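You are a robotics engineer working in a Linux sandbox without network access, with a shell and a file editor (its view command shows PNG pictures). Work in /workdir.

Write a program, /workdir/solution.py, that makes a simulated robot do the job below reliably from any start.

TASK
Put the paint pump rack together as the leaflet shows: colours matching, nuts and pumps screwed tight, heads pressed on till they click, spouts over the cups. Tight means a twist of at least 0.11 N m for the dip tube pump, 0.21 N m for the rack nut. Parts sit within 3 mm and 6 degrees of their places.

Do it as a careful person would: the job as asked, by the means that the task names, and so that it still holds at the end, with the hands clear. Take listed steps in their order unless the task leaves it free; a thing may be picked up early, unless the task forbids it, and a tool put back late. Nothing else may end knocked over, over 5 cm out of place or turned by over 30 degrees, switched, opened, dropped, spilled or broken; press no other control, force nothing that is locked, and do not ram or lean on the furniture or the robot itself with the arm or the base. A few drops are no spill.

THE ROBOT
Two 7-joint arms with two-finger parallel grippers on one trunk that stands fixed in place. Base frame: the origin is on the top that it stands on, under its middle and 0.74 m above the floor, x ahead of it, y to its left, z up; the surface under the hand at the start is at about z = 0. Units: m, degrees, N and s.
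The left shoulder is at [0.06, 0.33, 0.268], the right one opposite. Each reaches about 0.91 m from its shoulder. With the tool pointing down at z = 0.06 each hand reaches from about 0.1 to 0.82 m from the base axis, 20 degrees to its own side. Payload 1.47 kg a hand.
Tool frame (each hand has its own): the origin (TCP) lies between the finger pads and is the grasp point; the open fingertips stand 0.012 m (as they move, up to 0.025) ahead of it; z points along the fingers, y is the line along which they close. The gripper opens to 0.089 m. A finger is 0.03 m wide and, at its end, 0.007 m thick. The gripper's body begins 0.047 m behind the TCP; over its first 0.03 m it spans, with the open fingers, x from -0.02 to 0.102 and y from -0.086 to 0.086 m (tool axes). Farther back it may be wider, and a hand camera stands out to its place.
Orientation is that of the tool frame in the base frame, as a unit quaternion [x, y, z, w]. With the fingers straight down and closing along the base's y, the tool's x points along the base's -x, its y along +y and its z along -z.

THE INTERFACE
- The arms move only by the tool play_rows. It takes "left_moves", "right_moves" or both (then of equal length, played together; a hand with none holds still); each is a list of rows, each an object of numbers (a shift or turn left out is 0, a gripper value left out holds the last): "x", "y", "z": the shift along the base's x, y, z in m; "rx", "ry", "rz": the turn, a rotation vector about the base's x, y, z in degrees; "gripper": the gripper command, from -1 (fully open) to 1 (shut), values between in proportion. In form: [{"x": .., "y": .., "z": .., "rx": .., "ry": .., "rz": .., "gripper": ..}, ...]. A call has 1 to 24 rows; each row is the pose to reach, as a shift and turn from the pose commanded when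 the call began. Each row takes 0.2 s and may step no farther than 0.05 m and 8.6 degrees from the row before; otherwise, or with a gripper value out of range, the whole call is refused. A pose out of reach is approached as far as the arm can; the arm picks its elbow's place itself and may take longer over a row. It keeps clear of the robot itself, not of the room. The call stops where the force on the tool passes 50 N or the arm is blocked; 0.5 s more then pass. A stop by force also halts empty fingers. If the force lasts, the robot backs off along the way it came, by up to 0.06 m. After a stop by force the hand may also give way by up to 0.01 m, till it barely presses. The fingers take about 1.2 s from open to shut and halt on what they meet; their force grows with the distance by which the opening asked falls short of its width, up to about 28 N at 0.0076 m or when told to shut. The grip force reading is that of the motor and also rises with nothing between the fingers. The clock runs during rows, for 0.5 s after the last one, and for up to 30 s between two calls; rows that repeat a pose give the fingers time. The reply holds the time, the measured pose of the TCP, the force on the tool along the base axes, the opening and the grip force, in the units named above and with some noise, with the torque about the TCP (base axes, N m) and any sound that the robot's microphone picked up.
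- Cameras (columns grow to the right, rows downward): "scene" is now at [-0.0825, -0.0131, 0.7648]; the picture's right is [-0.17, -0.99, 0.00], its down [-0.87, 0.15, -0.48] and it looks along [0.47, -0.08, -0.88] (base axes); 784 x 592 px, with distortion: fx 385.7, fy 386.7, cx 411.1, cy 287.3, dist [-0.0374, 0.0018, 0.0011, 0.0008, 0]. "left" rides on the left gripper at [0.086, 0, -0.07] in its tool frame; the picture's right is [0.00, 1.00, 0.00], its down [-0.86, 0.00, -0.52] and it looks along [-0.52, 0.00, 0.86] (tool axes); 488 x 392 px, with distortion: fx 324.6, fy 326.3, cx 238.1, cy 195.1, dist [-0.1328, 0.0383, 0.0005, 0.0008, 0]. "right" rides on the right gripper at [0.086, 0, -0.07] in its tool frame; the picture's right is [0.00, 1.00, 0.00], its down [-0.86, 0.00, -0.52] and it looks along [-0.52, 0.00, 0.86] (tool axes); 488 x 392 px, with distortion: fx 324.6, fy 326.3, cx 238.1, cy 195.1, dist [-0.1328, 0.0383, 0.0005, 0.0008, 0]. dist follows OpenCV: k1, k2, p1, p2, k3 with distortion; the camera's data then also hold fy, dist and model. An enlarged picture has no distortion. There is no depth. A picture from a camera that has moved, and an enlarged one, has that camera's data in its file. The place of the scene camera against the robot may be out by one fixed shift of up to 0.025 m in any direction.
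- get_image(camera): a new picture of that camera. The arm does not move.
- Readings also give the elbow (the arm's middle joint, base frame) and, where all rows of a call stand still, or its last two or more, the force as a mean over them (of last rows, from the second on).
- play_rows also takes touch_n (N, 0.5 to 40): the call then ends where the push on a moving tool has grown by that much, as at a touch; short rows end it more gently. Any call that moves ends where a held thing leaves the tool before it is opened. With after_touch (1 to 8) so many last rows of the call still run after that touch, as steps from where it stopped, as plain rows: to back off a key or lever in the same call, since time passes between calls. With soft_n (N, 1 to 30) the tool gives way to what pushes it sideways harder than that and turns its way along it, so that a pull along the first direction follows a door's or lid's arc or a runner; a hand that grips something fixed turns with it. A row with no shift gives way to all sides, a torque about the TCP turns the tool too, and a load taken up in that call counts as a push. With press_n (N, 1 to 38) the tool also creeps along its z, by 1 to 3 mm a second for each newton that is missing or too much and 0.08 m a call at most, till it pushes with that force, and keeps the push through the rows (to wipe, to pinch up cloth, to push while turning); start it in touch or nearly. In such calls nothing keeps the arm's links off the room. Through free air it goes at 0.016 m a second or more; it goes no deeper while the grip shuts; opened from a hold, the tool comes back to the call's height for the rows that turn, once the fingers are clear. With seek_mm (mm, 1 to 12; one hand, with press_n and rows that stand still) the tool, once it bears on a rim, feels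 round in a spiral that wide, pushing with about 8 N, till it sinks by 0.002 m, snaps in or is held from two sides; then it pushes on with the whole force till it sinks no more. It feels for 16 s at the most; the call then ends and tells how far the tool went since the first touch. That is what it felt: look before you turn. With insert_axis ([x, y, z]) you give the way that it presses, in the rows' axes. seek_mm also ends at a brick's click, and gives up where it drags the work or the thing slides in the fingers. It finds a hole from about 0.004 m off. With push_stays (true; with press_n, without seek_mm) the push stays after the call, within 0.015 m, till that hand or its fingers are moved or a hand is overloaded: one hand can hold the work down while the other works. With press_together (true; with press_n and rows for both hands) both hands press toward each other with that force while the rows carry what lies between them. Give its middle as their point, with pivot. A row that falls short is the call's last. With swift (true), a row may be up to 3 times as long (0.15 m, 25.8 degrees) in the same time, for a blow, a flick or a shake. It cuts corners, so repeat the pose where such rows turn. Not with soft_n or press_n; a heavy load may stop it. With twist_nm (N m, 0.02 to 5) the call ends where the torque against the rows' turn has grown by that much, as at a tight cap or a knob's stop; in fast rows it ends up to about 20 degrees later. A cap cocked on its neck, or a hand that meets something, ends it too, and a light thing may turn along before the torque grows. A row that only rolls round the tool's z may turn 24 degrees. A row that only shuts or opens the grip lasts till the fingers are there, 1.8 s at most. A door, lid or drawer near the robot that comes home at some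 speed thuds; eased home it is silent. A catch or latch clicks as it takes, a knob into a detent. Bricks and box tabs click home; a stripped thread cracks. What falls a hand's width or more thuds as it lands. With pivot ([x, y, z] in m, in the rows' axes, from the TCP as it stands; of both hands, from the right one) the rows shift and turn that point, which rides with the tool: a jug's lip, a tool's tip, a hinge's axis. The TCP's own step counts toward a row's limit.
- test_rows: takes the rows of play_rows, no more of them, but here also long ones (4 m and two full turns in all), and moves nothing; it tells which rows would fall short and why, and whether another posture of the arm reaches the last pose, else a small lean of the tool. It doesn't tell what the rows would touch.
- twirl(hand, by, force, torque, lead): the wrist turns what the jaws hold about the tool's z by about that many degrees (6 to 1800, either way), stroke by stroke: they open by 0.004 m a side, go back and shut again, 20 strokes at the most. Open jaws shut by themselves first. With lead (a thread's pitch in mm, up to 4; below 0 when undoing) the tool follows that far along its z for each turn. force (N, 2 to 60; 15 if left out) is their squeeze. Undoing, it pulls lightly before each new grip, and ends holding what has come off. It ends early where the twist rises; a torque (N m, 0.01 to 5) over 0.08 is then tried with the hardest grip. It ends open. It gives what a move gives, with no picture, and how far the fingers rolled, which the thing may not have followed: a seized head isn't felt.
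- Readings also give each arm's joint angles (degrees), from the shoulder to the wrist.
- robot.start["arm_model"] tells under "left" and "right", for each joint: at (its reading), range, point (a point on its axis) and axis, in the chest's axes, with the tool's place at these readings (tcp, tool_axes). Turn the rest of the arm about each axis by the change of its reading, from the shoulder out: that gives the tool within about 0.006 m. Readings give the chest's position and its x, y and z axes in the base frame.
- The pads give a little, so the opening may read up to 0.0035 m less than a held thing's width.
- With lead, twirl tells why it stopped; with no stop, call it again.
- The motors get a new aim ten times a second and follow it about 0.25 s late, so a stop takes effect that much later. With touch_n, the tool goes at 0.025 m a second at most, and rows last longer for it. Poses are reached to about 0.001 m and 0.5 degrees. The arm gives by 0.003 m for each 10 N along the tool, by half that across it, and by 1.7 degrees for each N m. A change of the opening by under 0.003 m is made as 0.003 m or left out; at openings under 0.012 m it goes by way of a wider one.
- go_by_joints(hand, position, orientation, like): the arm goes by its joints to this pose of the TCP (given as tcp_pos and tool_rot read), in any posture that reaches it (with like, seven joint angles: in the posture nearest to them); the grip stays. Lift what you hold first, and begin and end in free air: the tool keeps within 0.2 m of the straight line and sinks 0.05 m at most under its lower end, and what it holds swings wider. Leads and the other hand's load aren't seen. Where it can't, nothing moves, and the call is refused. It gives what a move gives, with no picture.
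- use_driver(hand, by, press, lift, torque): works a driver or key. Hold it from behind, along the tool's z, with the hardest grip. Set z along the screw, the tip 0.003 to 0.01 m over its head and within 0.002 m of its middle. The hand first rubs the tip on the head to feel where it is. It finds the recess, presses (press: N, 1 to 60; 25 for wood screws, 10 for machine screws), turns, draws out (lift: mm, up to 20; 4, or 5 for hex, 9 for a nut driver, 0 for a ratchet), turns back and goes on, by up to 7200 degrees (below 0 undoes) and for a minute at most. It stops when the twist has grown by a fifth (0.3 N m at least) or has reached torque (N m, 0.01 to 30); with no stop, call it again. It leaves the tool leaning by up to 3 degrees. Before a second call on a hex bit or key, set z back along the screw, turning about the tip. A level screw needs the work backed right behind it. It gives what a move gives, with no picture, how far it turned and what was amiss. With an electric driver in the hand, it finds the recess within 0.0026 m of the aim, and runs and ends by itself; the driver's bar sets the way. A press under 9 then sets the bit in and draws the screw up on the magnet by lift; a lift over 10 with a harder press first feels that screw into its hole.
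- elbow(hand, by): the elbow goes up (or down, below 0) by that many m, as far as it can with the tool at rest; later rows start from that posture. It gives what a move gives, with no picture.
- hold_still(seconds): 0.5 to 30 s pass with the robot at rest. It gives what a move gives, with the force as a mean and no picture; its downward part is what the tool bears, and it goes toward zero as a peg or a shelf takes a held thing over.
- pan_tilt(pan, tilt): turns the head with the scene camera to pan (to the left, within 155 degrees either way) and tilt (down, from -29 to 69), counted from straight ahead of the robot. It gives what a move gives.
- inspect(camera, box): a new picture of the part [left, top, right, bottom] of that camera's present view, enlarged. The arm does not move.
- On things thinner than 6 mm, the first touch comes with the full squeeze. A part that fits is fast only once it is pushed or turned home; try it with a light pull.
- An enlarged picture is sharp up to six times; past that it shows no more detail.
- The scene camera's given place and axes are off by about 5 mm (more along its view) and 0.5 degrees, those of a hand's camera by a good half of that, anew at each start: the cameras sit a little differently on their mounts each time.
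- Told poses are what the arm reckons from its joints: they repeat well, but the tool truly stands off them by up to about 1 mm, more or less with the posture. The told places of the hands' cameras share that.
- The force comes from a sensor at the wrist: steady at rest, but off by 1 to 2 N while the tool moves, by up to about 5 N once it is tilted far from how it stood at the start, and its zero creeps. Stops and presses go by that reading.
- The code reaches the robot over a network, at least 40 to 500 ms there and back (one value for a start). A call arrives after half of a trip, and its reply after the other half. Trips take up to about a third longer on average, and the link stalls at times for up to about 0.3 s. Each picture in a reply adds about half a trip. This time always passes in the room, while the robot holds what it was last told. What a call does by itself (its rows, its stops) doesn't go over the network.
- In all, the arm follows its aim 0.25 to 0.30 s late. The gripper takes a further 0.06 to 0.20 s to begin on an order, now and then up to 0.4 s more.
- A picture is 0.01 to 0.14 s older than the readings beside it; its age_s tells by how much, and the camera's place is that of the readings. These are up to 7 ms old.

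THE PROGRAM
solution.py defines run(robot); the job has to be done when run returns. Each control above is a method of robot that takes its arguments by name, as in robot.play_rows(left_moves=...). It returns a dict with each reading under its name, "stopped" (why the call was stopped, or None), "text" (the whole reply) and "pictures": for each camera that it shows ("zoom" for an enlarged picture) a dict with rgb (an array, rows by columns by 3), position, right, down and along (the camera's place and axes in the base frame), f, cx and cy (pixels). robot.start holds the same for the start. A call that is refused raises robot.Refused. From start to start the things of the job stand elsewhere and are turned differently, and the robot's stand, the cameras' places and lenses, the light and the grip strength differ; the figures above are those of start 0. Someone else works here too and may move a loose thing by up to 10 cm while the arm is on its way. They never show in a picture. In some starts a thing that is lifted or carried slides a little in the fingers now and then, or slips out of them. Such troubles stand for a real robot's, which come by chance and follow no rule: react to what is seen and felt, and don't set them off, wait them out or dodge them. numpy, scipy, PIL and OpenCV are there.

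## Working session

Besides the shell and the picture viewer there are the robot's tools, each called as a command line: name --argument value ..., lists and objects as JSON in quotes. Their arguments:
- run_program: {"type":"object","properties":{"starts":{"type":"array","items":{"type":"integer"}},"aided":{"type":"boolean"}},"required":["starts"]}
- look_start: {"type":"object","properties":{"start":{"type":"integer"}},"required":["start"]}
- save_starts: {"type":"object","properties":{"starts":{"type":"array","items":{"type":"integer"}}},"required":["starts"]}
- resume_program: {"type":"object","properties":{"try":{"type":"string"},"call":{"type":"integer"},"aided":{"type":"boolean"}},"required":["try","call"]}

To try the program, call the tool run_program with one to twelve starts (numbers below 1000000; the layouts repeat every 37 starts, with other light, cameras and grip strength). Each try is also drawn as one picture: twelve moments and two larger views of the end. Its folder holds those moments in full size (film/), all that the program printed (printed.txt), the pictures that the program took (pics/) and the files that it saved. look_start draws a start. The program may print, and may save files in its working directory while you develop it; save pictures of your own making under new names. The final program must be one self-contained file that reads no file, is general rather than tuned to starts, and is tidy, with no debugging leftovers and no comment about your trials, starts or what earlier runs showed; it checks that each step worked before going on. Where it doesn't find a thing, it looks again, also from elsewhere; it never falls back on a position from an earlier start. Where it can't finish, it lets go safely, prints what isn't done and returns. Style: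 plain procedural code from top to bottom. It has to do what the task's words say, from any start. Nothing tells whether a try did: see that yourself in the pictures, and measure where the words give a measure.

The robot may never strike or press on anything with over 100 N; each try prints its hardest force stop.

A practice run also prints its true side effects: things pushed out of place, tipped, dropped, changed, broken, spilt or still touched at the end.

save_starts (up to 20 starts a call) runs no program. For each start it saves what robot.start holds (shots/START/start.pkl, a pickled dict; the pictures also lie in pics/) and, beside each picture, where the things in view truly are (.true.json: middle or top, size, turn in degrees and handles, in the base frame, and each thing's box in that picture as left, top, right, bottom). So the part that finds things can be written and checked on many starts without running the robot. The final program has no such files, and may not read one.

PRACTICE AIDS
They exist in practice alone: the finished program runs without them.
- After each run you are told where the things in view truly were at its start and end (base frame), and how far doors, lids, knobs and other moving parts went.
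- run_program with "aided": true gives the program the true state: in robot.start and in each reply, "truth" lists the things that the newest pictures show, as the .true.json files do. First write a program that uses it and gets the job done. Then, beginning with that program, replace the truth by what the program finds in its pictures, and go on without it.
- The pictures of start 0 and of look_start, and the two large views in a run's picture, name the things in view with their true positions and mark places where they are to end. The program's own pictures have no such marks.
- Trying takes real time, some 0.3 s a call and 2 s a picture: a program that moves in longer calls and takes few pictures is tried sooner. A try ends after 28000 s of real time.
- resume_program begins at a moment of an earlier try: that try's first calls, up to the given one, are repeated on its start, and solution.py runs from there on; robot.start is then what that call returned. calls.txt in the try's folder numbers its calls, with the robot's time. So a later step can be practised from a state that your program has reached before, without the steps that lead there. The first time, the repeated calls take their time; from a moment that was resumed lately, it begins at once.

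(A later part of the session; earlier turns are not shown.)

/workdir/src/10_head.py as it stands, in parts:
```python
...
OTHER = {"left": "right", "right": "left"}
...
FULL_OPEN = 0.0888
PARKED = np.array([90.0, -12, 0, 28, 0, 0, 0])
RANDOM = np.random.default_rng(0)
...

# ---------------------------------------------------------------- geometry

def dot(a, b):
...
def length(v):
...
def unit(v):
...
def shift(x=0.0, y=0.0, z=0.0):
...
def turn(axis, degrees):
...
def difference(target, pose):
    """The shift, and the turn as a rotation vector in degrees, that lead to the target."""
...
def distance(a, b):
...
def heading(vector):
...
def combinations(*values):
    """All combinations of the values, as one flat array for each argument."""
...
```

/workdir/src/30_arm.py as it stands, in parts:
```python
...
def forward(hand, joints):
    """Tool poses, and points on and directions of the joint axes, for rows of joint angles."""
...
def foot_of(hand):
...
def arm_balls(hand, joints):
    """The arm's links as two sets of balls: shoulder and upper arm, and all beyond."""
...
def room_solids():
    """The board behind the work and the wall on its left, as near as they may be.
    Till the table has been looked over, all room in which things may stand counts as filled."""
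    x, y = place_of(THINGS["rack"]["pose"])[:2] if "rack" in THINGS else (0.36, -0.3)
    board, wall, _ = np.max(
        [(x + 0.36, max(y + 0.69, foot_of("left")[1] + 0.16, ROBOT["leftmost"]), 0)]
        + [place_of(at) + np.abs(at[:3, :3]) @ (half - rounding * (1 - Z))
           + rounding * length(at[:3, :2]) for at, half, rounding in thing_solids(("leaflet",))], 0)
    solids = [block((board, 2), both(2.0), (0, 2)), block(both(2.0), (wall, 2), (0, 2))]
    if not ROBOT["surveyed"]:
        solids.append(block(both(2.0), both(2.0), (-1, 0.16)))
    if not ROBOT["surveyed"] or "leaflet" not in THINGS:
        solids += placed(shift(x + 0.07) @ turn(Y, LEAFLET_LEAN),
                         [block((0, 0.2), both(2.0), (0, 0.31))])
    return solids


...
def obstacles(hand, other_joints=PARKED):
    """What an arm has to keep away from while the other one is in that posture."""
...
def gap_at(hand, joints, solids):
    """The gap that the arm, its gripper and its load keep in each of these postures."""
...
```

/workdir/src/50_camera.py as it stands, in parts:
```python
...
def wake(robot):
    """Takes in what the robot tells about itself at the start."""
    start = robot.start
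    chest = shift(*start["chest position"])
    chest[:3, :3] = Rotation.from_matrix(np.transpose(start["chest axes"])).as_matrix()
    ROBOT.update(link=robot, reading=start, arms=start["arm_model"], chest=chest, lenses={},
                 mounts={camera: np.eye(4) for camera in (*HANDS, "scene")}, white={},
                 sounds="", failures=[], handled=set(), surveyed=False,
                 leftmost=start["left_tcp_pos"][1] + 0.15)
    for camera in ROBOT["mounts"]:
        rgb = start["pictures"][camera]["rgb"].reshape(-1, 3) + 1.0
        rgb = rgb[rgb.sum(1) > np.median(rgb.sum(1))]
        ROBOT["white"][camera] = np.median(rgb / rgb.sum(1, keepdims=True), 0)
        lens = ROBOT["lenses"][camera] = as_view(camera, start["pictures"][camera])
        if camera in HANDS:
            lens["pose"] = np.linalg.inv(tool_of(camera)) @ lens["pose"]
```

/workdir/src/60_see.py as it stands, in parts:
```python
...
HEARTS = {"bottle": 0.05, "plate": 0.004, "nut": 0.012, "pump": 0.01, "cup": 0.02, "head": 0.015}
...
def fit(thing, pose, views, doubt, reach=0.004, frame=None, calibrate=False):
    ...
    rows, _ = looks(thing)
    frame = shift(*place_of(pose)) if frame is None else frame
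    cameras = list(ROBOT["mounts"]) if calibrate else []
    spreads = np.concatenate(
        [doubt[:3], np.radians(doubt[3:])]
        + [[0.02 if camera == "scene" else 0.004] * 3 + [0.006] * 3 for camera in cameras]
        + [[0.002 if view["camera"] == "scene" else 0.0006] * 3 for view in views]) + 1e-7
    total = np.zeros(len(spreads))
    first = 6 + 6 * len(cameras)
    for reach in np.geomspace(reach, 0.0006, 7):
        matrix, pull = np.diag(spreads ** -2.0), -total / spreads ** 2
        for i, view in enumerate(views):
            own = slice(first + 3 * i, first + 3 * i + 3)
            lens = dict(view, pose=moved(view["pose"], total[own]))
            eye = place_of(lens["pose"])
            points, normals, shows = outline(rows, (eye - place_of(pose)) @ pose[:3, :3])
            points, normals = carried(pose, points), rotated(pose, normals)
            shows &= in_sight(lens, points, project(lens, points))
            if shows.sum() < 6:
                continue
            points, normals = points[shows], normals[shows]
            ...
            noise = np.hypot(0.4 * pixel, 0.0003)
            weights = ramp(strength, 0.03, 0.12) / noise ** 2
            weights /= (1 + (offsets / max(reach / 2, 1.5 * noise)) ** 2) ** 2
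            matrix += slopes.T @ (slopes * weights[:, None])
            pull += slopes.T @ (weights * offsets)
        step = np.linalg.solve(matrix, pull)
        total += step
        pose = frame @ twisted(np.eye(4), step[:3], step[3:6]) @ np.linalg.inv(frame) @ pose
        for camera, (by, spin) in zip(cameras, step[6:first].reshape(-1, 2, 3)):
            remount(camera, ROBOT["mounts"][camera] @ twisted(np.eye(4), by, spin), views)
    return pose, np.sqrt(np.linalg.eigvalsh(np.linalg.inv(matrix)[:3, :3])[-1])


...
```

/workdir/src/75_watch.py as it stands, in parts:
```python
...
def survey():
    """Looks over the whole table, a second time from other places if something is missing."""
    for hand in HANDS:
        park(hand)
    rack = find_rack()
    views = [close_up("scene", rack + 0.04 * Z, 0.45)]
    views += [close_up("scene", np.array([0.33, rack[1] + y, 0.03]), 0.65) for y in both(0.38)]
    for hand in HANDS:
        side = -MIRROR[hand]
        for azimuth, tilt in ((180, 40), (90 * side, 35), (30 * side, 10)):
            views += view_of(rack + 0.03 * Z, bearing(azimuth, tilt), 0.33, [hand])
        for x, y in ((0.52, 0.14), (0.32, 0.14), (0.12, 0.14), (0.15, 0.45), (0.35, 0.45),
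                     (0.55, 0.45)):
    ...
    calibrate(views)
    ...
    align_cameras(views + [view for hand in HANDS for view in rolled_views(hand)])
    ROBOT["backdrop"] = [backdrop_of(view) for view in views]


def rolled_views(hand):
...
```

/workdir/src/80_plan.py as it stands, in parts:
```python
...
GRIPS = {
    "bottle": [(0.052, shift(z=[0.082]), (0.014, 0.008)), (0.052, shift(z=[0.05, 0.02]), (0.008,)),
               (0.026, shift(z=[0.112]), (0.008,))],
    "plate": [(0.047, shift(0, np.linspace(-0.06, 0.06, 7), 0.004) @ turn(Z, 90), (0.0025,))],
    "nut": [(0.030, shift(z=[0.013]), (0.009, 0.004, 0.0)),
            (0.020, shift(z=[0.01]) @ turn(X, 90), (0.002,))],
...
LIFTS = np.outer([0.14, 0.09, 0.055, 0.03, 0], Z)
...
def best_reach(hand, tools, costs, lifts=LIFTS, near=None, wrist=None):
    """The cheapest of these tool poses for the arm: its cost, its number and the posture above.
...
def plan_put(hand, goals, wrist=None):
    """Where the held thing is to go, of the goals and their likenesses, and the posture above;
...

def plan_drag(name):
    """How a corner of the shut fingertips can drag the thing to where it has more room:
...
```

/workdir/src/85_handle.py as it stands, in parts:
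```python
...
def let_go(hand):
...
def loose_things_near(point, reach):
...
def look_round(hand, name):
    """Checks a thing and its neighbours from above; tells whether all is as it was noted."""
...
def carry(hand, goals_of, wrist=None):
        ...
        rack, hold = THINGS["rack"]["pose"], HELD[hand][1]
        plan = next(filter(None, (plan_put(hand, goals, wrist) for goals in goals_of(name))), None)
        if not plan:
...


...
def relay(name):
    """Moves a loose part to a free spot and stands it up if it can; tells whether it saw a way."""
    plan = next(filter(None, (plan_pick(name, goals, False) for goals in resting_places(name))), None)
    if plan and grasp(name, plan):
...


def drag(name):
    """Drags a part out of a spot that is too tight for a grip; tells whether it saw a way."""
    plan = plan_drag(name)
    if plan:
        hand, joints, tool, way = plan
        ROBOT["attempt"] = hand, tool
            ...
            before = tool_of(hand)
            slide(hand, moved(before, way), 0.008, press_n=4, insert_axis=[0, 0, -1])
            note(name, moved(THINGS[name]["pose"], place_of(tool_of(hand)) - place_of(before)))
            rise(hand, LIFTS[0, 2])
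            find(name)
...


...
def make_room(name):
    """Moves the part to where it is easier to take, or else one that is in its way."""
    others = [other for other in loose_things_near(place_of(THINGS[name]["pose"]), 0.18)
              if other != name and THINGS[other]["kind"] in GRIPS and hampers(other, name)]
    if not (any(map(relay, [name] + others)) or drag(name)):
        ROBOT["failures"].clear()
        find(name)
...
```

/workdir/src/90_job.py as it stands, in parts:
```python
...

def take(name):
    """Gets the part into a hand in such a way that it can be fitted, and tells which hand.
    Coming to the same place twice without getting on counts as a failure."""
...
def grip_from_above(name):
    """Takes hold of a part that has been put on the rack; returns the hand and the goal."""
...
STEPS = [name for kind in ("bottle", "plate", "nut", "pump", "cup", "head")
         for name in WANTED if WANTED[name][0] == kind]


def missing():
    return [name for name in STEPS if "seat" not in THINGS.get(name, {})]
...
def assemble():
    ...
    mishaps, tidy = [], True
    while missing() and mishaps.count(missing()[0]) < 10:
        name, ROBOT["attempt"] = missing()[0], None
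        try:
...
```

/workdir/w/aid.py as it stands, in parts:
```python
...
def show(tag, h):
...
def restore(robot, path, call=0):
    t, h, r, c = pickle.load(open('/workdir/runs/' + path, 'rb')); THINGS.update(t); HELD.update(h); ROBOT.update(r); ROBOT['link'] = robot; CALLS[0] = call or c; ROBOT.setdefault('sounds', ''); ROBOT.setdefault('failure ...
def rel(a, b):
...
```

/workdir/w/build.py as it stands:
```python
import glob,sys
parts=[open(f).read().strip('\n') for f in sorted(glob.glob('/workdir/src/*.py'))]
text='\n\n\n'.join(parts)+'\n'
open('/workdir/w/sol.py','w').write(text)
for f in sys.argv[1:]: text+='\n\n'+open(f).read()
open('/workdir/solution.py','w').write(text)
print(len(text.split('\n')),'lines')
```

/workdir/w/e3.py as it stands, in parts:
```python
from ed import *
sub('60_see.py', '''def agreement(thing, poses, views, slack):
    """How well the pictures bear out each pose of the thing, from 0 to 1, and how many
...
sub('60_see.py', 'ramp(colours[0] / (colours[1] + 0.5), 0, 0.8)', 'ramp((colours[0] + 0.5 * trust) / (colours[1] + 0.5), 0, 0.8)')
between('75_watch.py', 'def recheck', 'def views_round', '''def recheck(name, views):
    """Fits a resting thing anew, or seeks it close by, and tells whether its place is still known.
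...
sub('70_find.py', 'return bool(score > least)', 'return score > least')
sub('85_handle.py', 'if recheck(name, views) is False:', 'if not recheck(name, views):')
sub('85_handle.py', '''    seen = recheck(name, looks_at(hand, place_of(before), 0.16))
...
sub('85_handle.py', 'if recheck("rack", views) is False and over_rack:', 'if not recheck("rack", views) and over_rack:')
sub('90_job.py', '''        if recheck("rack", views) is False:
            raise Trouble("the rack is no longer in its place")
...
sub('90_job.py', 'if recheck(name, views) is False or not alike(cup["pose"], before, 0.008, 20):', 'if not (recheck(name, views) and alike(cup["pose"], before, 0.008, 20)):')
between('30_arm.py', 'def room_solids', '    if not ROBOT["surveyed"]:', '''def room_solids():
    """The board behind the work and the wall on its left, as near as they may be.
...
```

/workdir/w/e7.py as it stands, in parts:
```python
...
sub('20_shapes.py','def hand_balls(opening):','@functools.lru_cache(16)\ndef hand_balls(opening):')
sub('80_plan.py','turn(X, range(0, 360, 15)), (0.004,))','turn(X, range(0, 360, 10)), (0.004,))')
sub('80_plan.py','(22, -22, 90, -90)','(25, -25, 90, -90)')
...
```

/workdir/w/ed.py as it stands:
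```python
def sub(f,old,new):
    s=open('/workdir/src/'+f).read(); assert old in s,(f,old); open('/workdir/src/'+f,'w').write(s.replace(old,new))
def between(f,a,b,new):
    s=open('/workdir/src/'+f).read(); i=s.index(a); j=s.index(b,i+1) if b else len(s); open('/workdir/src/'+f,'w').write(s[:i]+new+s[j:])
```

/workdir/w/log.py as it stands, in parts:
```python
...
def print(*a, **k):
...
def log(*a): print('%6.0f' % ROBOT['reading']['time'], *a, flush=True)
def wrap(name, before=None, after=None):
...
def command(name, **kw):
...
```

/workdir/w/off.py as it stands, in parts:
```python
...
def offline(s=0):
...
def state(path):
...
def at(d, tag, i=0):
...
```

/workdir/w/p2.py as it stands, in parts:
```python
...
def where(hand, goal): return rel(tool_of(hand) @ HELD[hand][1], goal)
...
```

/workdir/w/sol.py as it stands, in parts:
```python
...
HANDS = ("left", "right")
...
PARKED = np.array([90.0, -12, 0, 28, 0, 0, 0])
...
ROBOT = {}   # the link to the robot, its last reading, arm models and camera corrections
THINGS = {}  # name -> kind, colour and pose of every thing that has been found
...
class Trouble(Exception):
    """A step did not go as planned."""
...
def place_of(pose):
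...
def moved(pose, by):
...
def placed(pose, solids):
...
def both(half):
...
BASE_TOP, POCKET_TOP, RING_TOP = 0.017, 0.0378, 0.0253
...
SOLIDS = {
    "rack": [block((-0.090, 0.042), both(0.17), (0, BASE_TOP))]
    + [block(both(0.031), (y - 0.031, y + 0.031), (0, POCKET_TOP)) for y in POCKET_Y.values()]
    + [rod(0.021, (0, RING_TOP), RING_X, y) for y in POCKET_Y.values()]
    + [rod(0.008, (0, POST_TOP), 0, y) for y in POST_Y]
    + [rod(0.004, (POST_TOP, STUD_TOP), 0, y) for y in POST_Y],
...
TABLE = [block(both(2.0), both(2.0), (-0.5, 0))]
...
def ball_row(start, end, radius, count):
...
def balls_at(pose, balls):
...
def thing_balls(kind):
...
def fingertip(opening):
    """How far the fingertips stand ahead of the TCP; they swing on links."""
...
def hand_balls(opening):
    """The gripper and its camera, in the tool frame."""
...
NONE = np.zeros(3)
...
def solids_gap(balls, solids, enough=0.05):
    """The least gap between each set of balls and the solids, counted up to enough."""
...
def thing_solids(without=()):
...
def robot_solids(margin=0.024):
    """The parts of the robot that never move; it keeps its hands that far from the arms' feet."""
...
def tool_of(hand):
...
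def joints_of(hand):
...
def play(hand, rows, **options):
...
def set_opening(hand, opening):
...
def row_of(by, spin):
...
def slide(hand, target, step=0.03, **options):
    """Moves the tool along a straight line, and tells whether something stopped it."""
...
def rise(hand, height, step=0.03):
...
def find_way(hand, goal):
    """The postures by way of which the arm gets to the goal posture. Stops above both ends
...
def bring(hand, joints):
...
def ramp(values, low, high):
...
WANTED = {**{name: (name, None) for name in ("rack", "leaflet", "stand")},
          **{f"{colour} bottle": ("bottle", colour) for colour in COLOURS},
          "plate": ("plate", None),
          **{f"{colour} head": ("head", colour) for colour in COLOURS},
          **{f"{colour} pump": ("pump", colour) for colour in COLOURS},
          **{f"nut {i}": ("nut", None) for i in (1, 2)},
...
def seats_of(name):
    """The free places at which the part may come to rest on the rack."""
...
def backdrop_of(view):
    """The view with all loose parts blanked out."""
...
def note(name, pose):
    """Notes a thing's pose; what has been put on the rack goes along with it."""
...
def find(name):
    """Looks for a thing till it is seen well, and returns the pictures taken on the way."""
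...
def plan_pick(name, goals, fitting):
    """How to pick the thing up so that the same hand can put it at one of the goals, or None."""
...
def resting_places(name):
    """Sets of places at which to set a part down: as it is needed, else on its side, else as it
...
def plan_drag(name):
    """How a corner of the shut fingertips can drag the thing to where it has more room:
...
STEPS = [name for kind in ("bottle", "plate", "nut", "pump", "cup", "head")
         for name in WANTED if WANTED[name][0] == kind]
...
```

View /workdir/w/m.png

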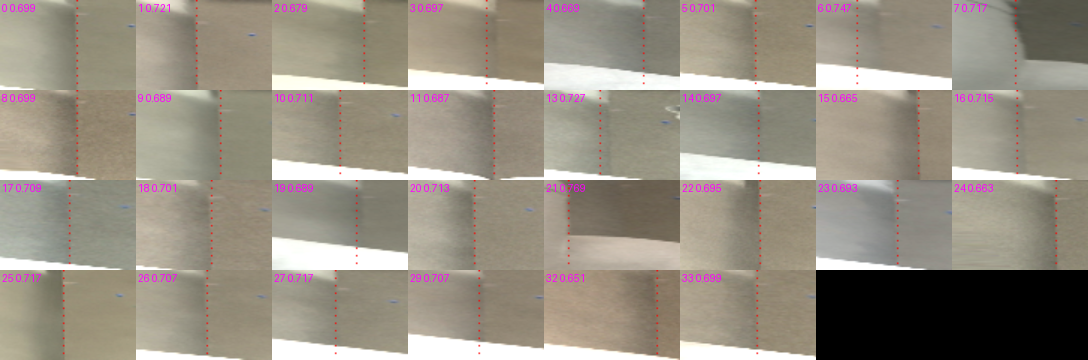

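```bash
cd /workdir/w; python3 - <<'EOF'
from ed import *
sub('30_arm.py','[(x + 0.36, max(y + 0.69, foot_of("left")[1] + 0.16, ROBOT["leftmost"]), 0)]','[(x + 0.335, max(y + 0.65, foot_of("left")[1] + 0.115, ROBOT["leftmost"]), 0)]')
EOF
python3 build.py aid.py log.py; cat > t1.py <<'EOF'
exec(open('off.py').read())
offline(25)
u,l=arm_balls('left',PARKED); b=np.r_[u,l,balls_at(forward('left',PARKED)[0],hand_balls(0.088))]; print('parked max',(b[:,:3]+b[:,3:]).max(0))
for az in (-20,0,20,40,60,90,120):
    u,l=arm_balls('left',np.array([az,10,0,100,0,60,0.])); print(az,(u[:,1]+u[:,3]).max().round(3),(l[:,1]+l[:,3]).max().round(3))
for s in range(37):
    offline(s); j=joints_of('left'); u,l=arm_balls('left',j); b=np.r_[u,l]
    t=time.time()
    try: w=[len(find_way(h,PARKED)) for h in HANDS]
    except Trouble as e: w=str(e)
    print(s,'%.2f %.2f'%((b[:,1]+b[:,3]).max(),place_of(room_solids()[1][0])[1]-room_solids()[1][1][1]),w,'%.1f'%(time.time()-t),end=' | ',flush=True)
EOF
timeout 560 python3 t1.py
```

```text
2444 lines
parked max [0.161  0.4524 1.1903]
-20 0.39 0.571
0 0.39 0.431
20 0.389 0.392
40 0.388 0.352
60 0.385 0.315
90 0.38 0.273
120 0.42 0.3
0 0.41 0.44 [2, 1] 0.6 | 1 0.40 0.44 [2, 1] 0.6 | 2 0.53 0.63 [1, 1] 0.6 | 3 0.57 0.44 [3, 1] 0.7 | 4 0.60 0.44 [3, 1] 0.7 | 5 0.46 0.45 [2, 1] 0.6 | 6 0.60 0.45 [2, 1] 0.7 | 7 0.58 0.69 [1, 1] 0.6 | 8 0.43 0.44 [2, 1] 0.6 | 9 0.43 0.44 [2, 1] 0.7 | 10 0.62 0.52 [2, 1] 0.6 | 11 0.41 0.44 [2, 1] 0.6 | 12 0.54 0.64 [1, 1] 0.5 | 13 0.49 0.44 [2, 1] 0.6 | 14 0.59 0.45 [3, 2] 0.5 | 15 0.39 0.44 [2, 2] 0.5 | 16 0.49 0.45 [2, 2] 0.6 | 17 0.52 0.44 [2, 1] 0.5 | 18 0.40 0.45 [2, 2] 0.4 | 19 0.49 0.44 [2, 1] 0.6 | 20 0.48 0.44 [2, 1] 0.5 | 21 0.77 0.88 [2, 1] 0.6 | 22 0.39 0.44 [2, 1] 0.6 | 23 0.51 0.44 [2, 1] 0.6 | 24 0.43 0.44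 [2, 1] 0.7 | 25 0.39 0.44 [2, 1] 0.5 | 26 0.51 0.45 [2, 1] 0.6 | 27 0.50 0.60 [1, 1] 0.4 | 28 0.60 0.44 [3, 1] 0.5 | 29 0.50 0.44 [2, 1] 0.5 | 30 0.44 0.44 [2, 1] 0.5 | 31 0.53 0.49 [2, 1] 0.6 | 32 0.41 0.44 [2, 1] 0.7 | 33 0.64 0.50 [2, 1] 0.5 | 34 0.59 0.46 [3, 1] 0.6 | 35 0.63 0.48 [2, 1] 0.5 | 36 0.48 0.44 [2, 1] 0.5 | 
```

```bash
cd /workdir/w; python3 - <<'EOF'
from ed import *
sub('10_head.py','[90.0, -12, 0, 28, 0, 0, 0]','[90.0, -8, 0, 28, 0, 0, 0]')
sub('30_arm.py','''        [(x + 0.335, max(y + 0.65, foot_of("left")[1] + 0.115, ROBOT["leftmost"]), 0)]
''','''        [(x + 0.335, max(y + 0.65, ROBOT["leftmost"]), 0)]
''')
sub('50_camera.py','''surveyed=False,
                 leftmost=start["left_tcp_pos"][1] + 0.15)''','surveyed=False)')
sub('50_camera.py','''            lens["pose"] = np.linalg.inv(tool_of(camera)) @ lens["pose"]
''','''            lens["pose"] = np.linalg.inv(tool_of(camera)) @ lens["pose"]
    _, y, _, radius = ROBOT["lenses"]["scene"]["robot"].T
    ROBOT["leftmost"] = max((y + radius).max() + 0.015, foot_of("left")[1] + 0.115)
''')
EOF
python3 build.py aid.py log.py; cat > t1.py <<'EOF'
exec(open('off.py').read())
offline(25)
u,l=arm_balls('left',PARKED); b=np.r_[u,l,balls_at(forward('left',PARKED)[0],hand_balls(0.088))]; print('parked max',(b[:,:3]+b[:,3:]).max(0))
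for s in range(37):
    offline(s)
    w=[len(find_way(h,PARKED)) for h in HANDS]
    g=[gap_at(h,np.array([joints_of(h),PARKED]),obstacles(h,joints_of(OTHER[h]))) for h in HANDS]
    print(s,'%.2f'%ROBOT['leftmost'],w,(1e3*np.ravel(g)).round().astype(int),end=' | ',flush=True)
print()
for d in ('043_start432','043_start429','043_start414','040_start106','043_start430'):
    at(d,'survey'); ROBOT['leftmost']=0.445; out=[]
    for n in STEPS:
        if WANTED[n][0] in('bottle','cup'):
            p=plan_pick(n,seats_of(n),True); out.append(p and (p['hand'][0],round(float(p['cost']),1)))
    print(d,out,flush=True)
EOF
timeout 560 python3 t1.py; grep -B12 -A3 "leant" ../runs/038_start1012/log.txt | head -20 | cut -c1-150
```

```text
2445 lines
parked max [0.1609 0.4093 1.1884]
0 0.44 [2, 1] [31 36 50 50] | 1 0.44 [2, 1] [48 36 50 50] | 2 0.59 [2, 1] [14 50 50 50] | 3 0.59 [2, 1] [15 50 50 50] | 4 0.61 [2, 1] [15 50 50 50] | 5 0.48 [2, 1] [15 50 50 50] | 6 0.61 [2, 1] [15 50 50 50] | 7 0.65 [1, 1] [15 50 50 50] | 8 0.44 [2, 1] [19 36 50 50] | 9 0.45 [2, 1] [18 36 50 50] | 10 0.64 [2, 1] [15 50 50 50] | 11 0.44 [2, 1] [39 36 50 50] | 12 0.60 [2, 1] [14 50 50 50] | 13 0.51 [2, 1] [15 50 50 50] | 14 0.61 [2, 2] [15 50  5 50] | 15 0.44 [1, 2] [50 36 50 50] | 16 0.51 [2, 2] [15 50 50 50] | 17 0.53 [2, 1] [15 50 50 50] | 18 0.45 [2, 2] [ 44  36 -28  50] | 19 0.50 [2, 1] [15 50 50 50] | 20 0.50 [2, 1] [15 50 50 50] | 21 0.84 [2, 1] [15 50 50 50] | 22 0.44 [1, 1] [50 36 50 50] | 23 0.52 [2, 1] [15 50 50 50] | 24 0.45 [2, 1] [15 37 50 50] | 25 0.44 [1, 1] [50 36 50 50] | 26 0.52 [2, 1] [15 50 50 50] | 27 0.57 [2, 1] [15 50 50 50] | 28 0.61 [2, 2] [15 50 50 50] | 29 0.51 [2, 1] [15 50 50 50] | 30 0.46 [2, 1] [15 47 50 50] | 31 0.55 [2, 1] [15 50 50 50] | 32 0.44 [2, 1] [37 36 50 50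] | 33 0.65 [2, 1] [15 50 50 50] | 34 0.60 [2, 1] [15 50 50 50] | 35 0.64 [2, 1] [15 50 50 50] | 36 0.50 [2, 1] [15 50 50 50] | 
043_start432 [('r', 1.0), ('r', 0.9), ('l', 2.2), ('l', 1.5), ('r', 2.1), ('l', 1.6)]
043_start429 [('l', 1.3), ('r', 1.2), ('r', 1.0), ('r', 2.3), ('l', 1.5), ('l', 1.5)]
043_start414 [('l', 1.2), ('l', 0.7), ('l', 0.6), ('l', 1.8), ('l', 0.9), ('l', 1.7)]
040_start106 [('l', 0.8), ('l', 0.5), ('r', 0.7), ('l', 1.8), ('r', 1.9), ('l', 0.9)]
043_start430 [('l', 1.1), ('r', 1.3), ('l', 1.3), ('l', 1.1), ('r', 1.9), ('l', 1.0)]
   448    match nut 2 7 0.22 ([0.5, 0.395, 0.0], 0)
   448   recheck nut 2 False ([-0.0, 0.0, 0.0], [-0.0, -0.0, -0.0])
   448    match cup 1 7 0.39 ([0.254, 0.464, 0.079], 91)
   448   recheck cup 1 True ([-64.5, -27.2, 79.4], [82.0, -47.8, 46.6])
   448    match cup 2 7 0.40 ([0.252, 0.415, 0.091], 104)
   448   recheck cup 2 True ([72.4, 63.4, 90.8], [53.5, 102.8, -72.7])
   448    match cup 3 7 0.31 ([0.71, 0.322, 0.02], 68)
   448   recheck cup 3 True ([137.8, -133.5, 20.3], [-74.7, 61.1, 141.3])
CP yellow_bottle 244 t 447.9 real 545
   448  plan yellow bottle  ('left', 7.1, 0.014, 0.052, 'lean', 24, 'way', [0.0, 0.0, 0.03]) cpu 0.2
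   488   recheck yellow bottle True ([-2.3, 1.4, -0.0], [-1.6, 1.2, -0.3])
   488   recheck plate True ([-0.9, 2.2, 0.0], [0.0, -0.0, -0.0])
   499   ! play_rows the left forearm leant on something, up to 6 N
   500   ! play_rows the left forearm leant on something, up to 19 N
   501   ! play_rows the left forearm leant on something, up to 11 N
REFUSED go_by_joints it found no way there; nothing moved
REFUSED go_by_joints it found no way there; nothing moved
REFUSED go_by_joints it found no way there; nothing moved
```

```bash
cd /workdir/w; cat > t1.py <<'EOF'
exec(open('off.py').read())
for d in (0.045,0.08):
    at('042_start3012','yellow_head',2); ROBOT['failures']=[]
    name='yellow head'
    note('rack',moved(THINGS['rack']['pose'],-d*X))
    t=time.time(); p=next(filter(None,(plan_pick(name,g,False) for g in resting_places(name))),None); print(d,p and (p['cost'],p['width']), time.time()-t,flush=True)
    t=time.time(); p=plan_drag(name); print(p and p[3], time.time()-t,flush=True)
out=[]
for f in sorted(glob.glob('/workdir/runs/0[34][013]*/state_survey_*.pkl')):
    state(f[len('/workdir/runs/'):])
    if 'leaflet' in THINGS:
        r=THINGS['rack']['pose']; back=0.042 if r[0,0]>0 else 0.09
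        out.append(round(float(place_of(THINGS['leaflet']['pose'])[0]-r[0,3]-back),3))
print(sorted(set(out)))
EOF
timeout 560 python3 t1.py
```

```text
0.045 (np.float64(3.3924643890136843), 0.008) 12.935029983520508
[-0.0458  0.2152  0.    ] 1.4653143882751465
0.08 (np.float64(3.0454157516459683), 0.008) 12.251870155334473
[-0.0458  0.2152  0.    ] 1.3373568058013916
[0.037, 0.041, 0.043, 0.044, 0.049, 0.051, 0.059, 0.06, 0.065, 0.067, 0.072, 0.08, 0.082, 0.088, 0.09, 0.092, 0.093, 0.094, 0.102, 0.107, 0.109, 0.117, 0.121]
```

```bash
cd /workdir/w; cat > e4.py <<'EOF'
from ed import *
between('80_plan.py', 'def plan_drag', None, '''def plan_stroke(spots, way, solids):
    """How a corner of the shut fingertips can go that way from one of the spots:
    the hand, its posture above, the tool's pose on the spot, and the way; or None."""
    spot, yaw, aside, lean = combinations(range(len(spots)), range(0, 360, 15), (0, 15, -15),
                                          (25, -25, 45, -45, 65, -65))
    tools = (shift(*spots[spot].T) @ turn(Z, yaw) @ turn(X, aside) @ turn(Y, 180 + lean)
             @ shift(0.015 * np.sign(lean), 0, -fingertip(0)))
    path = np.r_[LIFTS + 0.04 * unit(way), np.linspace(0 * way, way, 9), [way + LIFTS[1]]]
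    gaps = np.min([solids_gap(balls_at(moved(tools, step), hand_balls(0)), solids + TABLE, 0.02)
                   for step in path], 0)
    off_middle = spots[spot] - spots.mean(0)
    costs = (np.where(gaps > 0.002, 4 * (1 - gaps / 0.02) ** 2, np.inf) + np.abs(aside) / 15
             + 20 * length(off_middle) - 25 * off_middle @ unit(way))
    plans = [(*best_reach(hand, tools, costs, path), hand) for hand in HANDS]
    cost, best, joints, hand = min(plans, key=lambda plan: plan[0])
    return (hand, joints, tools[best], way) if np.isfinite(cost) else None


def plan_drag(name):
    """A stroke that drags the part to where it has more room, or None."""
    kind, pose = THINGS[name]["kind"], THINGS[name]["pose"]
    solids = thing_solids((name,)) + robot_solids() + room_solids()
    balls = balls_at(pose, thing_balls(kind))
    spots = (0.042, -0.042, 0.12, -0.12) if kind == "plate" else [0]
    spots = place_of(pose @ shift(0, spots, HEARTS[kind]))
    near = length((balls[:, :3] - spots[:, None])[..., :2]) < 0.015
    spots[:, 2] = np.where(near, balls[:, 2] + balls[:, 3], 0).max(1)
    far, azimuth = combinations((0.04, 0.08, 0.14, 0.22, 0.3), range(0, 360, 15))
    ways = place_of(turn(Z, heading(pose[:3, 0]) + azimuth) @ shift(far))
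    steps = np.linspace(0 * ways, ways, 16, axis=1)
    gaps = solids_gap(balls_at(shift(*steps.T).swapaxes(0, 1), balls), solids)
    ends = spots.mean(0) + ways
    room = solids_gap(ball_row(ends, ends + 0.12 * Z, 0, 7), solids, 0.09)
    costs = np.where(gaps.min(1) > min(gaps[0, 0], 0.006) - 0.002, 8 * far - 60 * room, np.inf)
    return first(plan_stroke(spots, ways[i], solids)
                 for i in np.argsort(costs)[:16] if np.isfinite(costs[i]))


def plan_pull(name):
    """A stroke that draws the rack off the leaflet, if the part has fallen in behind it; or None.
    The rack is to end within 5 cm of where it stood."""
    rack = THINGS["rack"]["pose"]
    behind, aside, _ = place_of(THINGS[name]["pose"]) - place_of(rack)
    far = 0.042 - distance(rack, ROBOT["rack at first"])
    if behind < 0.02 or abs(aside) > 0.25 or far < 0.015:
        return None
    spots = place_of(rack @ shift(*combinations((-0.08, 0.035), both(0.0425), BASE_TOP + 0.005)))
    return plan_stroke(spots, -far * X, thing_solids() + robot_solids() + room_solids())
''')
sub('10_head.py', '''# ---------------------------------------------------------------- geometry
''', '''def first(plans):
    return next(filter(None, plans), None)


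# ---------------------------------------------------------------- geometry
''')
sub('60_see.py', '''    first = 6 + 6 * len(cameras)
''', '''    shared = 6 + 6 * len(cameras)
''')
sub('60_see.py', 'slice(first + 3 * i, first + 3 * i + 3)', 'slice(shared + 3 * i, shared + 3 * i + 3)')
sub('60_see.py', 'step[6:first]', 'step[6:shared]')
sub('85_handle.py', 'next(filter(None, (plan_put(hand, goals, wrist) for goals in goals_of(name))), None)', 'first(plan_put(hand, goals, wrist) for goals in goals_of(name))')
sub('85_handle.py', 'next(filter(None, (plan_pick(name, goals, False) for goals in resting_places(name))), None)', 'first(plan_pick(name, goals, False) for goals in resting_places(name))')
sub('85_handle.py', '''def drag(name):
    """Drags a part out of a spot that is too tight for a grip; tells whether it saw a way."""
    plan = plan_drag(name)
    if plan:
''', '''def drag(name, plan, force):
    """Drags a thing along under that push, if there is a plan for it, and tells whether there is."""
    if plan:
''')
sub('85_handle.py', '''            slide(hand, moved(before, way), 0.008, press_n=4, insert_axis=[0, 0, -1])
''', '''            play(hand, [{}] * 6, press_n=force, insert_axis=[0, 0, -1], push_stays=True)
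            slide(hand, moved(tool_of(hand), way), 0.008, press_n=force, insert_axis=[0, 0, -1])
''') if 0 else None
sub('85_handle.py', 'press_n=4, insert_axis=[0, 0, -1])', 'press_n=force, insert_axis=[0, 0, -1])')
sub('85_handle.py', '''            note(name, moved(THINGS[name]["pose"], place_of(tool_of(hand)) - place_of(before)))
''', '''            note(name, moved(THINGS[name]["pose"], difference(tool_of(hand), before)[0] * (1 - Z)))
''')
sub('85_handle.py', '''    """Moves the part to where it is easier to take, or else one that is in its way."""''', '''    """Moves the part to where it is easier to take, or else something that is in its way."""''')
sub('85_handle.py', '''    if not (any(map(relay, [name] + others)) or drag(name)):
''', '''    if not (any(map(relay, [name] + others)) or drag(name, plan_drag(name), 4)
            or drag("rack", plan_pull(name), 12)):
''')
sub('75_watch.py', '''    ROBOT["backdrop"] = [backdrop_of(view) for view in views]
''', '''    ROBOT["backdrop"] = [backdrop_of(view) for view in views]
    ROBOT["rack at first"] = THINGS["rack"]["pose"]
''')
s=open('aid.py').read()
s=s.replace("ROBOT.setdefault('handled', set())","ROBOT.setdefault('handled', set()); ROBOT.setdefault('rack at first', THINGS['rack']['pose'])")
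open('aid.py','w').write(s)
s=open('log.py').read()
s+="wrap('plan_pull', None, lambda r, c, name: log(' drag rack for', name, r and (r[0], r[3].round(3))))\n"
open('log.py','w').write(s)
EOF
python3 e4.py; grep -n "\bfirst\b" ../src/*.py | grep -v '"""\|#' | cut -c1-120; python3 build.py aid.py log.py r3.py; cat > t1.py <<'EOF'
exec(open('off.py').read())
at('042_start3012','yellow_head',2); ROBOT['failures']=[]; ROBOT['rack at first']=THINGS['rack']['pose']
t=time.time(); print(plan_pull('yellow head'), time.time()-t)
at('040_start106','blue_head',0); ROBOT['failures']=[]; ROBOT['rack at first']=THINGS['rack']['pose']
note('blue head',moved(THINGS['rack']['pose'],0.11*X))
t=time.time(); print(plan_pull('blue head'), time.time()-t)
EOF
timeout 560 python3 t1.py
```

```text
../src/10_head.py:33:def first(plans):
../src/75_watch.py:46:    ROBOT["rack at first"] = THINGS["rack"]["pose"]
../src/80_plan.py:246:    return first(plan_stroke(spots, ways[i], solids)
../src/80_plan.py:255:    far = 0.042 - distance(rack, ROBOT["rack at first"])
../src/85_handle.py:96:        plan = first(plan_put(hand, goals, wrist) for goals in goals_of(name))
../src/85_handle.py:128:    plan = first(plan_pick(name, goals, False) for goals in resting_places(name))
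2484 lines
('left', array([ 65.9863,   5.6399,  -0.7733, 123.9495, -26.8757,  32.4502,  55.797 ]), array([[ 0.7849, -0.5   ,  0.366 ,  0.3577],
       [-0.4532, -0.866 , -0.2113, -0.1537],
       [ 0.4226,  0.    , -0.9063,  0.0503],
       [ 0.    ,  0.    ,  0.    ,  1.    ]]), array([-0.042, -0.   , -0.   ])) 10.536056518554688
('right', array([ 84.2485,   9.1032,  -0.5205, 129.8654, -66.8871,  76.719 , 138.1755]), array([[ 0.4082, -0.2588,  0.8754,  0.3477],
       [-0.1094, -0.9659, -0.2346,  0.0465],
       [ 0.9063,  0.    , -0.4226,  0.0459],
       [ 0.    ,  0.    ,  0.    ,  1.    ]]), array([-0.042, -0.   , -0.   ])) 7.767714977264404
```

```bash
cd /workdir/w; python3 - <<'EOF'
from ed import *
sub('85_handle.py', '''            slide(hand, moved(before, way), 0.008, press_n=force, insert_axis=[0, 0, -1])
''', '''            rows = [row_of(share * way, NONE) for share in ramp(np.arange(24), 2, 23)]
            play(hand, rows, press_n=force, insert_axis=[0, 0, -1])
''')
EOF
python3 build.py aid.py log.py r3.py; head -3 ../runs/042_start3012/calls.txt; tail -1 ../runs/042_start3012/calls.txt
```

```text
2485 lines
1 2.6 s go_by_joints
2 4.8 s go_by_joints
3 7.8 s go_by_joints
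1275 2943.0 s go_by_joints
```

resume_program --try "042_start3012" --call 1037

```text
start 3012: the program ran to its end; ended at 16566 s after 3961 calls; force stops 2, the hardest at 63 N; side effects: none; picture: runs/045_start3012/film.png
truly, at the start (base frame, m): pump rack base middle [0.414, -0.113, 0.066], turned -94.0 degrees; square bottle middle [0.247, 0.239, 0.061], turned 26.0 degrees; drip cup middle [0.469, 0.123, 0.02], turned -2.0 degrees; square bottle middle [0.52, 0.206, 0.061], turned -137.0 degrees; drip cup middle [0.195, -0.172, 0.02], turned -131.0 degrees; square bottle middle [0.27, 0.07, 0.061], turned 93.0 degrees; drip cup middle [0.168, 0.126, 0.02], turned -135.0 degrees; neck plate middle [0.27, -0.163, 0.004], turned -90.0 degrees; dip tube pump middle [0.112, -0.197, 0.015], turned -40.0 degrees; dip tube pump middle [0.542, -0.369, 0.015], turned 159.0 degrees; pump head middle [0.343, -0.391, 0.014], turned 19.0 degrees; dip tube pump middle [0.447, -0.557, 0.015], turned -71.0 degrees; pump head middle [0.343, -0.588, 0.014], turned 56.0 degrees; rack nut middle [0.162, 0.001, 0.01], turned -82.0 degrees; rack nut middle [0.122, -0.1, 0.01], turned -91.0 degrees; drying stand middle [0.464, -0.435, 0.054], turned -84.0 degrees
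truly, at the end (base frame, m): pump rack base middle [0.413, -0.113, 0.066], turned -94.0 degrees; square bottle middle [0.443, -0.03, 0.078], turned -3.0 degrees; drip cup middle [0.385, -0.026, 0.037], turned 72.0 degrees; square bottle middle [0.437, -0.115, 0.078], turned -92.0 degrees; drip cup middle [0.374, -0.196, 0.037], turned -132.0 degrees; square bottle middle [0.432, -0.199, 0.078], turned 87.0 degrees; drip cup middle [0.214, 0.085, 0.018], turned 22.0 degrees; neck plate middle [0.438, -0.115, 0.118], turned -94.0 degrees; dip tube pump middle [0.443, -0.03, 0.102], turned -56.0 degrees; pump head middle [0.42, -0.029, 0.173], turned -94.0 degrees; dip tube pump middle [0.437, -0.115, 0.102], turned 124.0 degrees; pump head middle [0.5, -0.06, 0.014], turned 162.0 degrees; dip tube pump middle [0.432, -0.199, 0.102], turned 150.0 degrees; pump head middle [0.343, -0.588, 0.014], turned 56.0 degrees; rack nut middle [0.447, 0.035, 0.132], turned 132.0 degrees; rack nut middle [0.428, -0.264, 0.132], turned -31.0 degrees
yellow head: the yellow head could not be picked up
yellow head: the yellow head could not be picked up
yellow head: the yellow head could not be picked up
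yellow head: the yellow head could not be picked up
yellow head: the yellow head could not be picked up
yellow head: the yellow head could not be picked up
yellow head: the yellow head could not be picked up
yellow head: the yellow head could not be picked up
yellow head: the yellow head could not be picked up
yellow head: the yellow head could not be picked up
missing ['yellow head']
```

```bash
cd /workdir/w; grep -v "match\|None cpu" ../runs/045_start3012/log.txt | cut -c1-190 | head -24; grep -E "  ! " ../runs/045_start3012/log.txt | grep -v "stops so far: [0-9]*$" | cut -c1-220 | awk '{$1=""; k=substr($0,1,70); if(c[k]++<2) print}' | head; grep -c "drag rack" ../runs/045_start3012/log.txt
```

```text
CP yellow_head 1037 t 2226.0 real 1739
  2226  drag yellow head None
  2226  drag rack for yellow head ('left', array([-0.042, -0.   , -0.   ]))
  2274   find rack
  2328   found rack [ 0.437 -0.115  0.   ] [0. 0. 1.]
  2328  drag yellow head None
  2328  drag rack for yellow head ('left', array([-0.042, -0.   , -0.   ]))
  2382   find rack
  2429   found rack [ 0.437 -0.115  0.   ] [0. 0. 1.]
  2429  drag yellow head None
  2429  drag rack for yellow head ('right', array([-0.042, -0.   , -0.   ]))
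  2470   recheck yellow head True ([-0.3, 1.4, -0.1], [-0.2, -0.2, -6.1])
  2490   find rack
  2554   found rack [ 0.437 -0.115  0.   ] [0. 0. 1.]
  2554  drag yellow head None
  2554  drag rack for yellow head ('right', array([-0.042, -0.   , -0.   ]))
  2592   recheck yellow head True ([-1.3, -2.6, -0.6], [3.6, 0.6, 7.9])
  2614   find rack
  2682   found rack [ 0.437 -0.115  0.   ] [0. 0. 1.]
  2682  drag yellow head None
  2682  drag rack for yellow head ('left', array([-0.042, -0.   , -0.   ]))
  2715   recheck yellow head True ([-0.5, -2.6, 1.1], [0.9, -1.6, -0.2])
  2736   find rack
  2788   found rack [ 0.437 -0.115  0.   ] [0. 0. 1.]
 ! play_rows left hand out of reach, approached as far as the arm can: row 6 (row 6: the arm is stretched; short by 0.009 m and 0.0 degrees)
 ! play_rows stops so far: 1, the hardest at 50 N | stopped in row 24 (left hand): the force on the tool passed its limit at 50 N (the readings are from after the stop); the commanded pose is now the measured one
 ! play_rows stops so far: 1, the hardest at 50 N
 ! go_by_joints stops so far: 1, the hardest at 50 N
 ! go_by_joints stops so far: 1, the hardest at 50 N
 ! play_rows stops so far: 1, the hardest at 50 N
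 ! play_rows left hand out of reach, approached as far as the arm can: row 6 (row 6: the arm is stretched; short by 0.009 m and 0.0 degrees) | stops so far: 1, the hardest at 50 N
 ! play_rows stops so far: 2, the hardest at 63 N | stopped in row 3 (right hand): the force on the tool passed its limit at 63 N (the readings are from after the stop); the commanded pose is now the measured one
 ! play_rows stops so far: 2, the hardest at 63 N
 ! go_by_joints stops so far: 2, the hardest at 63 N
119
```

```bash
cd /workdir/w; cat > r4.py <<'EOF'
def run(robot):
    restore(robot, '042_start3012/state_yellow_head_1037.pkl'); ROBOT['reading'] = robot.start; ROBOT['failures'] = []
    hand, joints, tool, way = plan_pull('yellow head')
    bring(hand, joints); set_opening(hand, 0)
    for force in (12, 25):
        for lift in (0.012 * Z + 0.04 * unit(way), 0.012 * Z): slide(hand, moved(tool, lift), touch_n=4)
        slide(hand, moved(tool, -0.02 * Z), 0.002, touch_n=3); show('touch', hand)
        play(hand, [{}] * 6, press_n=force, insert_axis=[0, 0, -1]); show('press', hand)
        for i in range(3):
            play(hand, [row_of(-0.0005 * k * X, NONE) for k in range(1, 7)], press_n=force, insert_axis=[0, 0, -1]); show('pull', hand)
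            print([t['centre'] for t in command('get_image', camera=hand).get('truth', []) if t['name'] == 'pump rack base'])
        rise(hand, 0.02)
EOF
python3 build.py aid.py log.py r4.py
```

```text
2482 lines
```

resume_program --try "042_start3012" --call 1037 --aided true

```text
start 3012: the program ran to its end; ended at 2276 s after 25 calls; force stops 0; side effects: none; picture: runs/046_start3012/film.png
truly, at the start (base frame, m): pump rack base middle [0.414, -0.113, 0.066], turned -94.0 degrees; square bottle middle [0.247, 0.239, 0.061], turned 26.0 degrees; drip cup middle [0.469, 0.123, 0.02], turned -2.0 degrees; square bottle middle [0.52, 0.206, 0.061], turned -137.0 degrees; drip cup middle [0.195, -0.172, 0.02], turned -131.0 degrees; square bottle middle [0.27, 0.07, 0.061], turned 93.0 degrees; drip cup middle [0.168, 0.126, 0.02], turned -135.0 degrees; neck plate middle [0.27, -0.163, 0.004], turned -90.0 degrees; dip tube pump middle [0.112, -0.197, 0.015], turned -40.0 degrees; dip tube pump middle [0.542, -0.369, 0.015], turned 159.0 degrees; pump head middle [0.343, -0.391, 0.014], turned 19.0 degrees; dip tube pump middle [0.447, -0.557, 0.015], turned -71.0 degrees; pump head middle [0.343, -0.588, 0.014], turned 56.0 degrees; rack nut middle [0.162, 0.001, 0.01], turned -82.0 degrees; rack nut middle [0.122, -0.1, 0.01], turned -91.0 degrees; drying stand middle [0.464, -0.435, 0.054], turned -84.0 degrees
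truly, at the end (base frame, m): pump rack base middle [0.414, -0.113, 0.066], turned -94.0 degrees; drip cup middle [0.385, -0.026, 0.037], turned 72.0 degrees; square bottle middle [0.438, -0.115, 0.078], turned -92.0 degrees; drip cup middle [0.374, -0.196, 0.037], turned -132.0 degrees; square bottle middle [0.432, -0.199, 0.078], turned 87.0 degrees; drip cup middle [0.214, 0.085, 0.018], turned 22.0 degrees; neck plate middle [0.438, -0.115, 0.118], turned -94.0 degrees; dip tube pump middle [0.438, -0.115, 0.102], turned 124.0 degrees; dip tube pump middle [0.432, -0.199, 0.102], turned 150.0 degrees; pump head middle [0.343, -0.588, 0.014], turned 56.0 degrees; rack nut middle [0.428, -0.264, 0.132], turned -31.0 degrees; leaflet middle [0.627, -0.1, 0.133], turned -84.0 degrees; drying stand middle [0.463, -0.435, 0.054], turned -84.0 degrees
touch t 2249.5 p [0.358, -0.1535, 0.0454] F [-0.2, -0.1, 1.5] T [0.05, 0.05, 0.01] w 0.0 g 21.7 | stopped in row 11 (left hand): the force on the tool changed by as much as was asked
press t 2251.4 p [0.3582, -0.1537, 0.0454] F [-2.7, 5.3, 12.0] T [0.21, 0.11, -0.01] w 0.0 g 22.4 | 
pull t 2253.3 p [0.3581, -0.1536, 0.0454] F [0.7, 4.3, 12.4] T [0.18, 0.02, -0.02] w 0.0 g 22.3 | 
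[[0.414, -0.113, 0.066]]
pull t 2255.6 p [0.3579, -0.1536, 0.0454] F [5.1, 1.2, 10.1] T [0.1, -0.09, -0.03] w 0.0 g 21.3 | 
[[0.414, -0.113, 0.066]]
pull t 2257.8 p [0.356, -0.1541, 0.0455] F [5.8, 1.6, 11.4] T [0.16, -0.11, -0.02] w 0.0 g 22.0 | 
[[0.414, -0.113, 0.066]]
touch t 2266.4 p [0.3579, -0.1533, 0.0455] F [-0.2, 0.4, 1.5] T [-0.01, 0.05, -0.02] w 0.0 g 22.6 | stopped in row 11 (left hand): the force on the tool changed by as much as was asked
press t 2268.3 p [0.3582, -0.1538, 0.0455] F [-6.2, 11.3, 25.6] T [0.4, 0.24, -0.01] w 0.0 g 21.3 | 
pull t 2270.2 p [0.3581, -0.1537, 0.0455] F [-2.6, 9.0, 24.5] T [0.3, 0.16, -0.04] w 0.0 g 22.6 | 
[[0.414, -0.113, 0.066]]
pull t 2272.5 p [0.358, -0.1537, 0.0455] F [1.6, 8.6, 24.9] T [0.29, 0.06, -0.11] w 0.0 g 22.6 | 
[[0.414, -0.113, 0.066]]
pull t 2274.7 p [0.3578, -0.1537, 0.0455] F [4.6, 7.9, 25.6] T [0.26, -0.05, -0.11] w 0.0 g 21.8 | 
[[0.414, -0.113, 0.066]]
```

```bash
cd /workdir/w; cat > e5.py <<'EOF'
from ed import *
between('80_plan.py', '\n\ndef plan_pull', None, '')
between('85_handle.py', 'def drag', None, '''def drag(name):
    """Drags a part out of a spot that is too tight for a grip; tells whether it saw a way."""
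    plan, before = plan_drag(name), THINGS[name]["pose"]
    if plan:
        hand, joints, tool, way = plan
        ROBOT["attempt"] = hand, tool
        bring(hand, joints)
        if look_round(hand, name):
            set_opening(hand, 0)
            for lift in (0.012 * Z + 0.04 * unit(way), 0.012 * Z):
                slide(hand, moved(tool, lift), touch_n=4)
            slide(hand, moved(tool, -0.02 * Z), 0.002, touch_n=3)
            slide(hand, moved(tool_of(hand), way), 0.008, press_n=4, insert_axis=[0, 0, -1])
            note(name, moved(before, difference(tool_of(hand), tool)[0] * (1, 1, 0)))
            rise(hand, LIFTS[0, 2])
            find(name)
            if distance(before, THINGS[name]["pose"]) < 0.01:
                raise Trouble(f"the {name} does not follow the fingers")
    return bool(plan)
''')
sub('90_job.py', '''def take(name):
''', '''def pull_rack(name):
    """Draws the rack off the leaflet by its middle pump if the part has fallen in behind it,
    but keeps it within 5 cm of where it stood. Tells whether it saw a way."""
    rack = THINGS["rack"]["pose"]
    behind, aside, _ = difference(THINGS[name]["pose"], rack)[0]
    far = 0.042 - distance(rack, ROBOT["rack at first"])
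    handle = first(part for part in ("yellow head", "yellow pump") if part not in missing())
    if not handle or behind < 0.02 or abs(aside) > 0.25 or far < 0.015:
        return False
    hand, _ = grip_from_above(handle)
    before = tool_of(hand)
    slide(hand, moved(before, -far * X), 0.003, touch_n=20)
    let_go(hand)
    note("rack", moved(rack, difference(tool_of(hand), before)[0] * (1, 1, 0)))
    rise(hand, 0.1)
    find("rack")
    if distance(rack, THINGS["rack"]["pose"]) < 0.01:
        raise Trouble("the rack does not follow the hand")
    return True


def hampers(other, name):
    balls = balls_at(THINGS[name]["pose"], thing_balls(THINGS[name]["kind"]))
    return solids_gap(balls, placed(THINGS[other]["pose"], SOLIDS[THINGS[other]["kind"]])) < 0.045


def make_room(name):
    """Moves the part to where it is easier to take, or else something that is in its way."""
    others = [other for other in loose_things_near(place_of(THINGS[name]["pose"]), 0.18)
              if other != name and THINGS[other]["kind"] in GRIPS and hampers(other, name)]
    if not (any(map(relay, [name] + others)) or drag(name) or pull_rack(name)):
        ROBOT["failures"].clear()
        find(name)
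        raise Trouble(f"there is no way to take hold of the {name}")


def take(name):
''')
sub('90_job.py', '''         for name in WANTED if WANTED[name][0] == kind]
''', '''         for name in WANTED if WANTED[name][0] == kind]
MOST_MISHAPS = 10  # with any one part
PATIENCE = 9000  # seconds after which no new attempt is begun
''')
sub('90_job.py', '''    while missing() and mishaps.count(missing()[0]) < 10:
''', '''    while (missing() and mishaps.count(missing()[0]) < MOST_MISHAPS
           and ROBOT["reading"]["time"] < PATIENCE):
''')
s=open('log.py').read()
s=s.replace("wrap('plan_pull', None, lambda r, c, name: log(' drag rack for', name, r and (r[0], r[3].round(3))))","wrap('pull_rack', None, lambda r, c, name: log(' drag rack for', name, r))")
open('log.py','w').write(s)
s=open('r3.py').read()
s=s.replace("    try:\n","    global PATIENCE; PATIENCE = ROBOT['reading']['time'] + 700\n    try:\n")
open('r3.py','w').write(s)
EOF
python3 e5.py; python3 build.py aid.py log.py r3.py; tail -c 300 ../src/80_plan.py
```

```text
2498 lines

    room = solids_gap(ball_row(ends, ends + 0.12 * Z, 0, 7), solids, 0.09)
    costs = np.where(gaps.min(1) > min(gaps[0, 0], 0.006) - 0.002, 8 * far - 60 * room, np.inf)
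    return first(plan_stroke(spots, ways[i], solids)
                 for i in np.argsort(costs)[:16] if np.isfinite(costs[i]))
```

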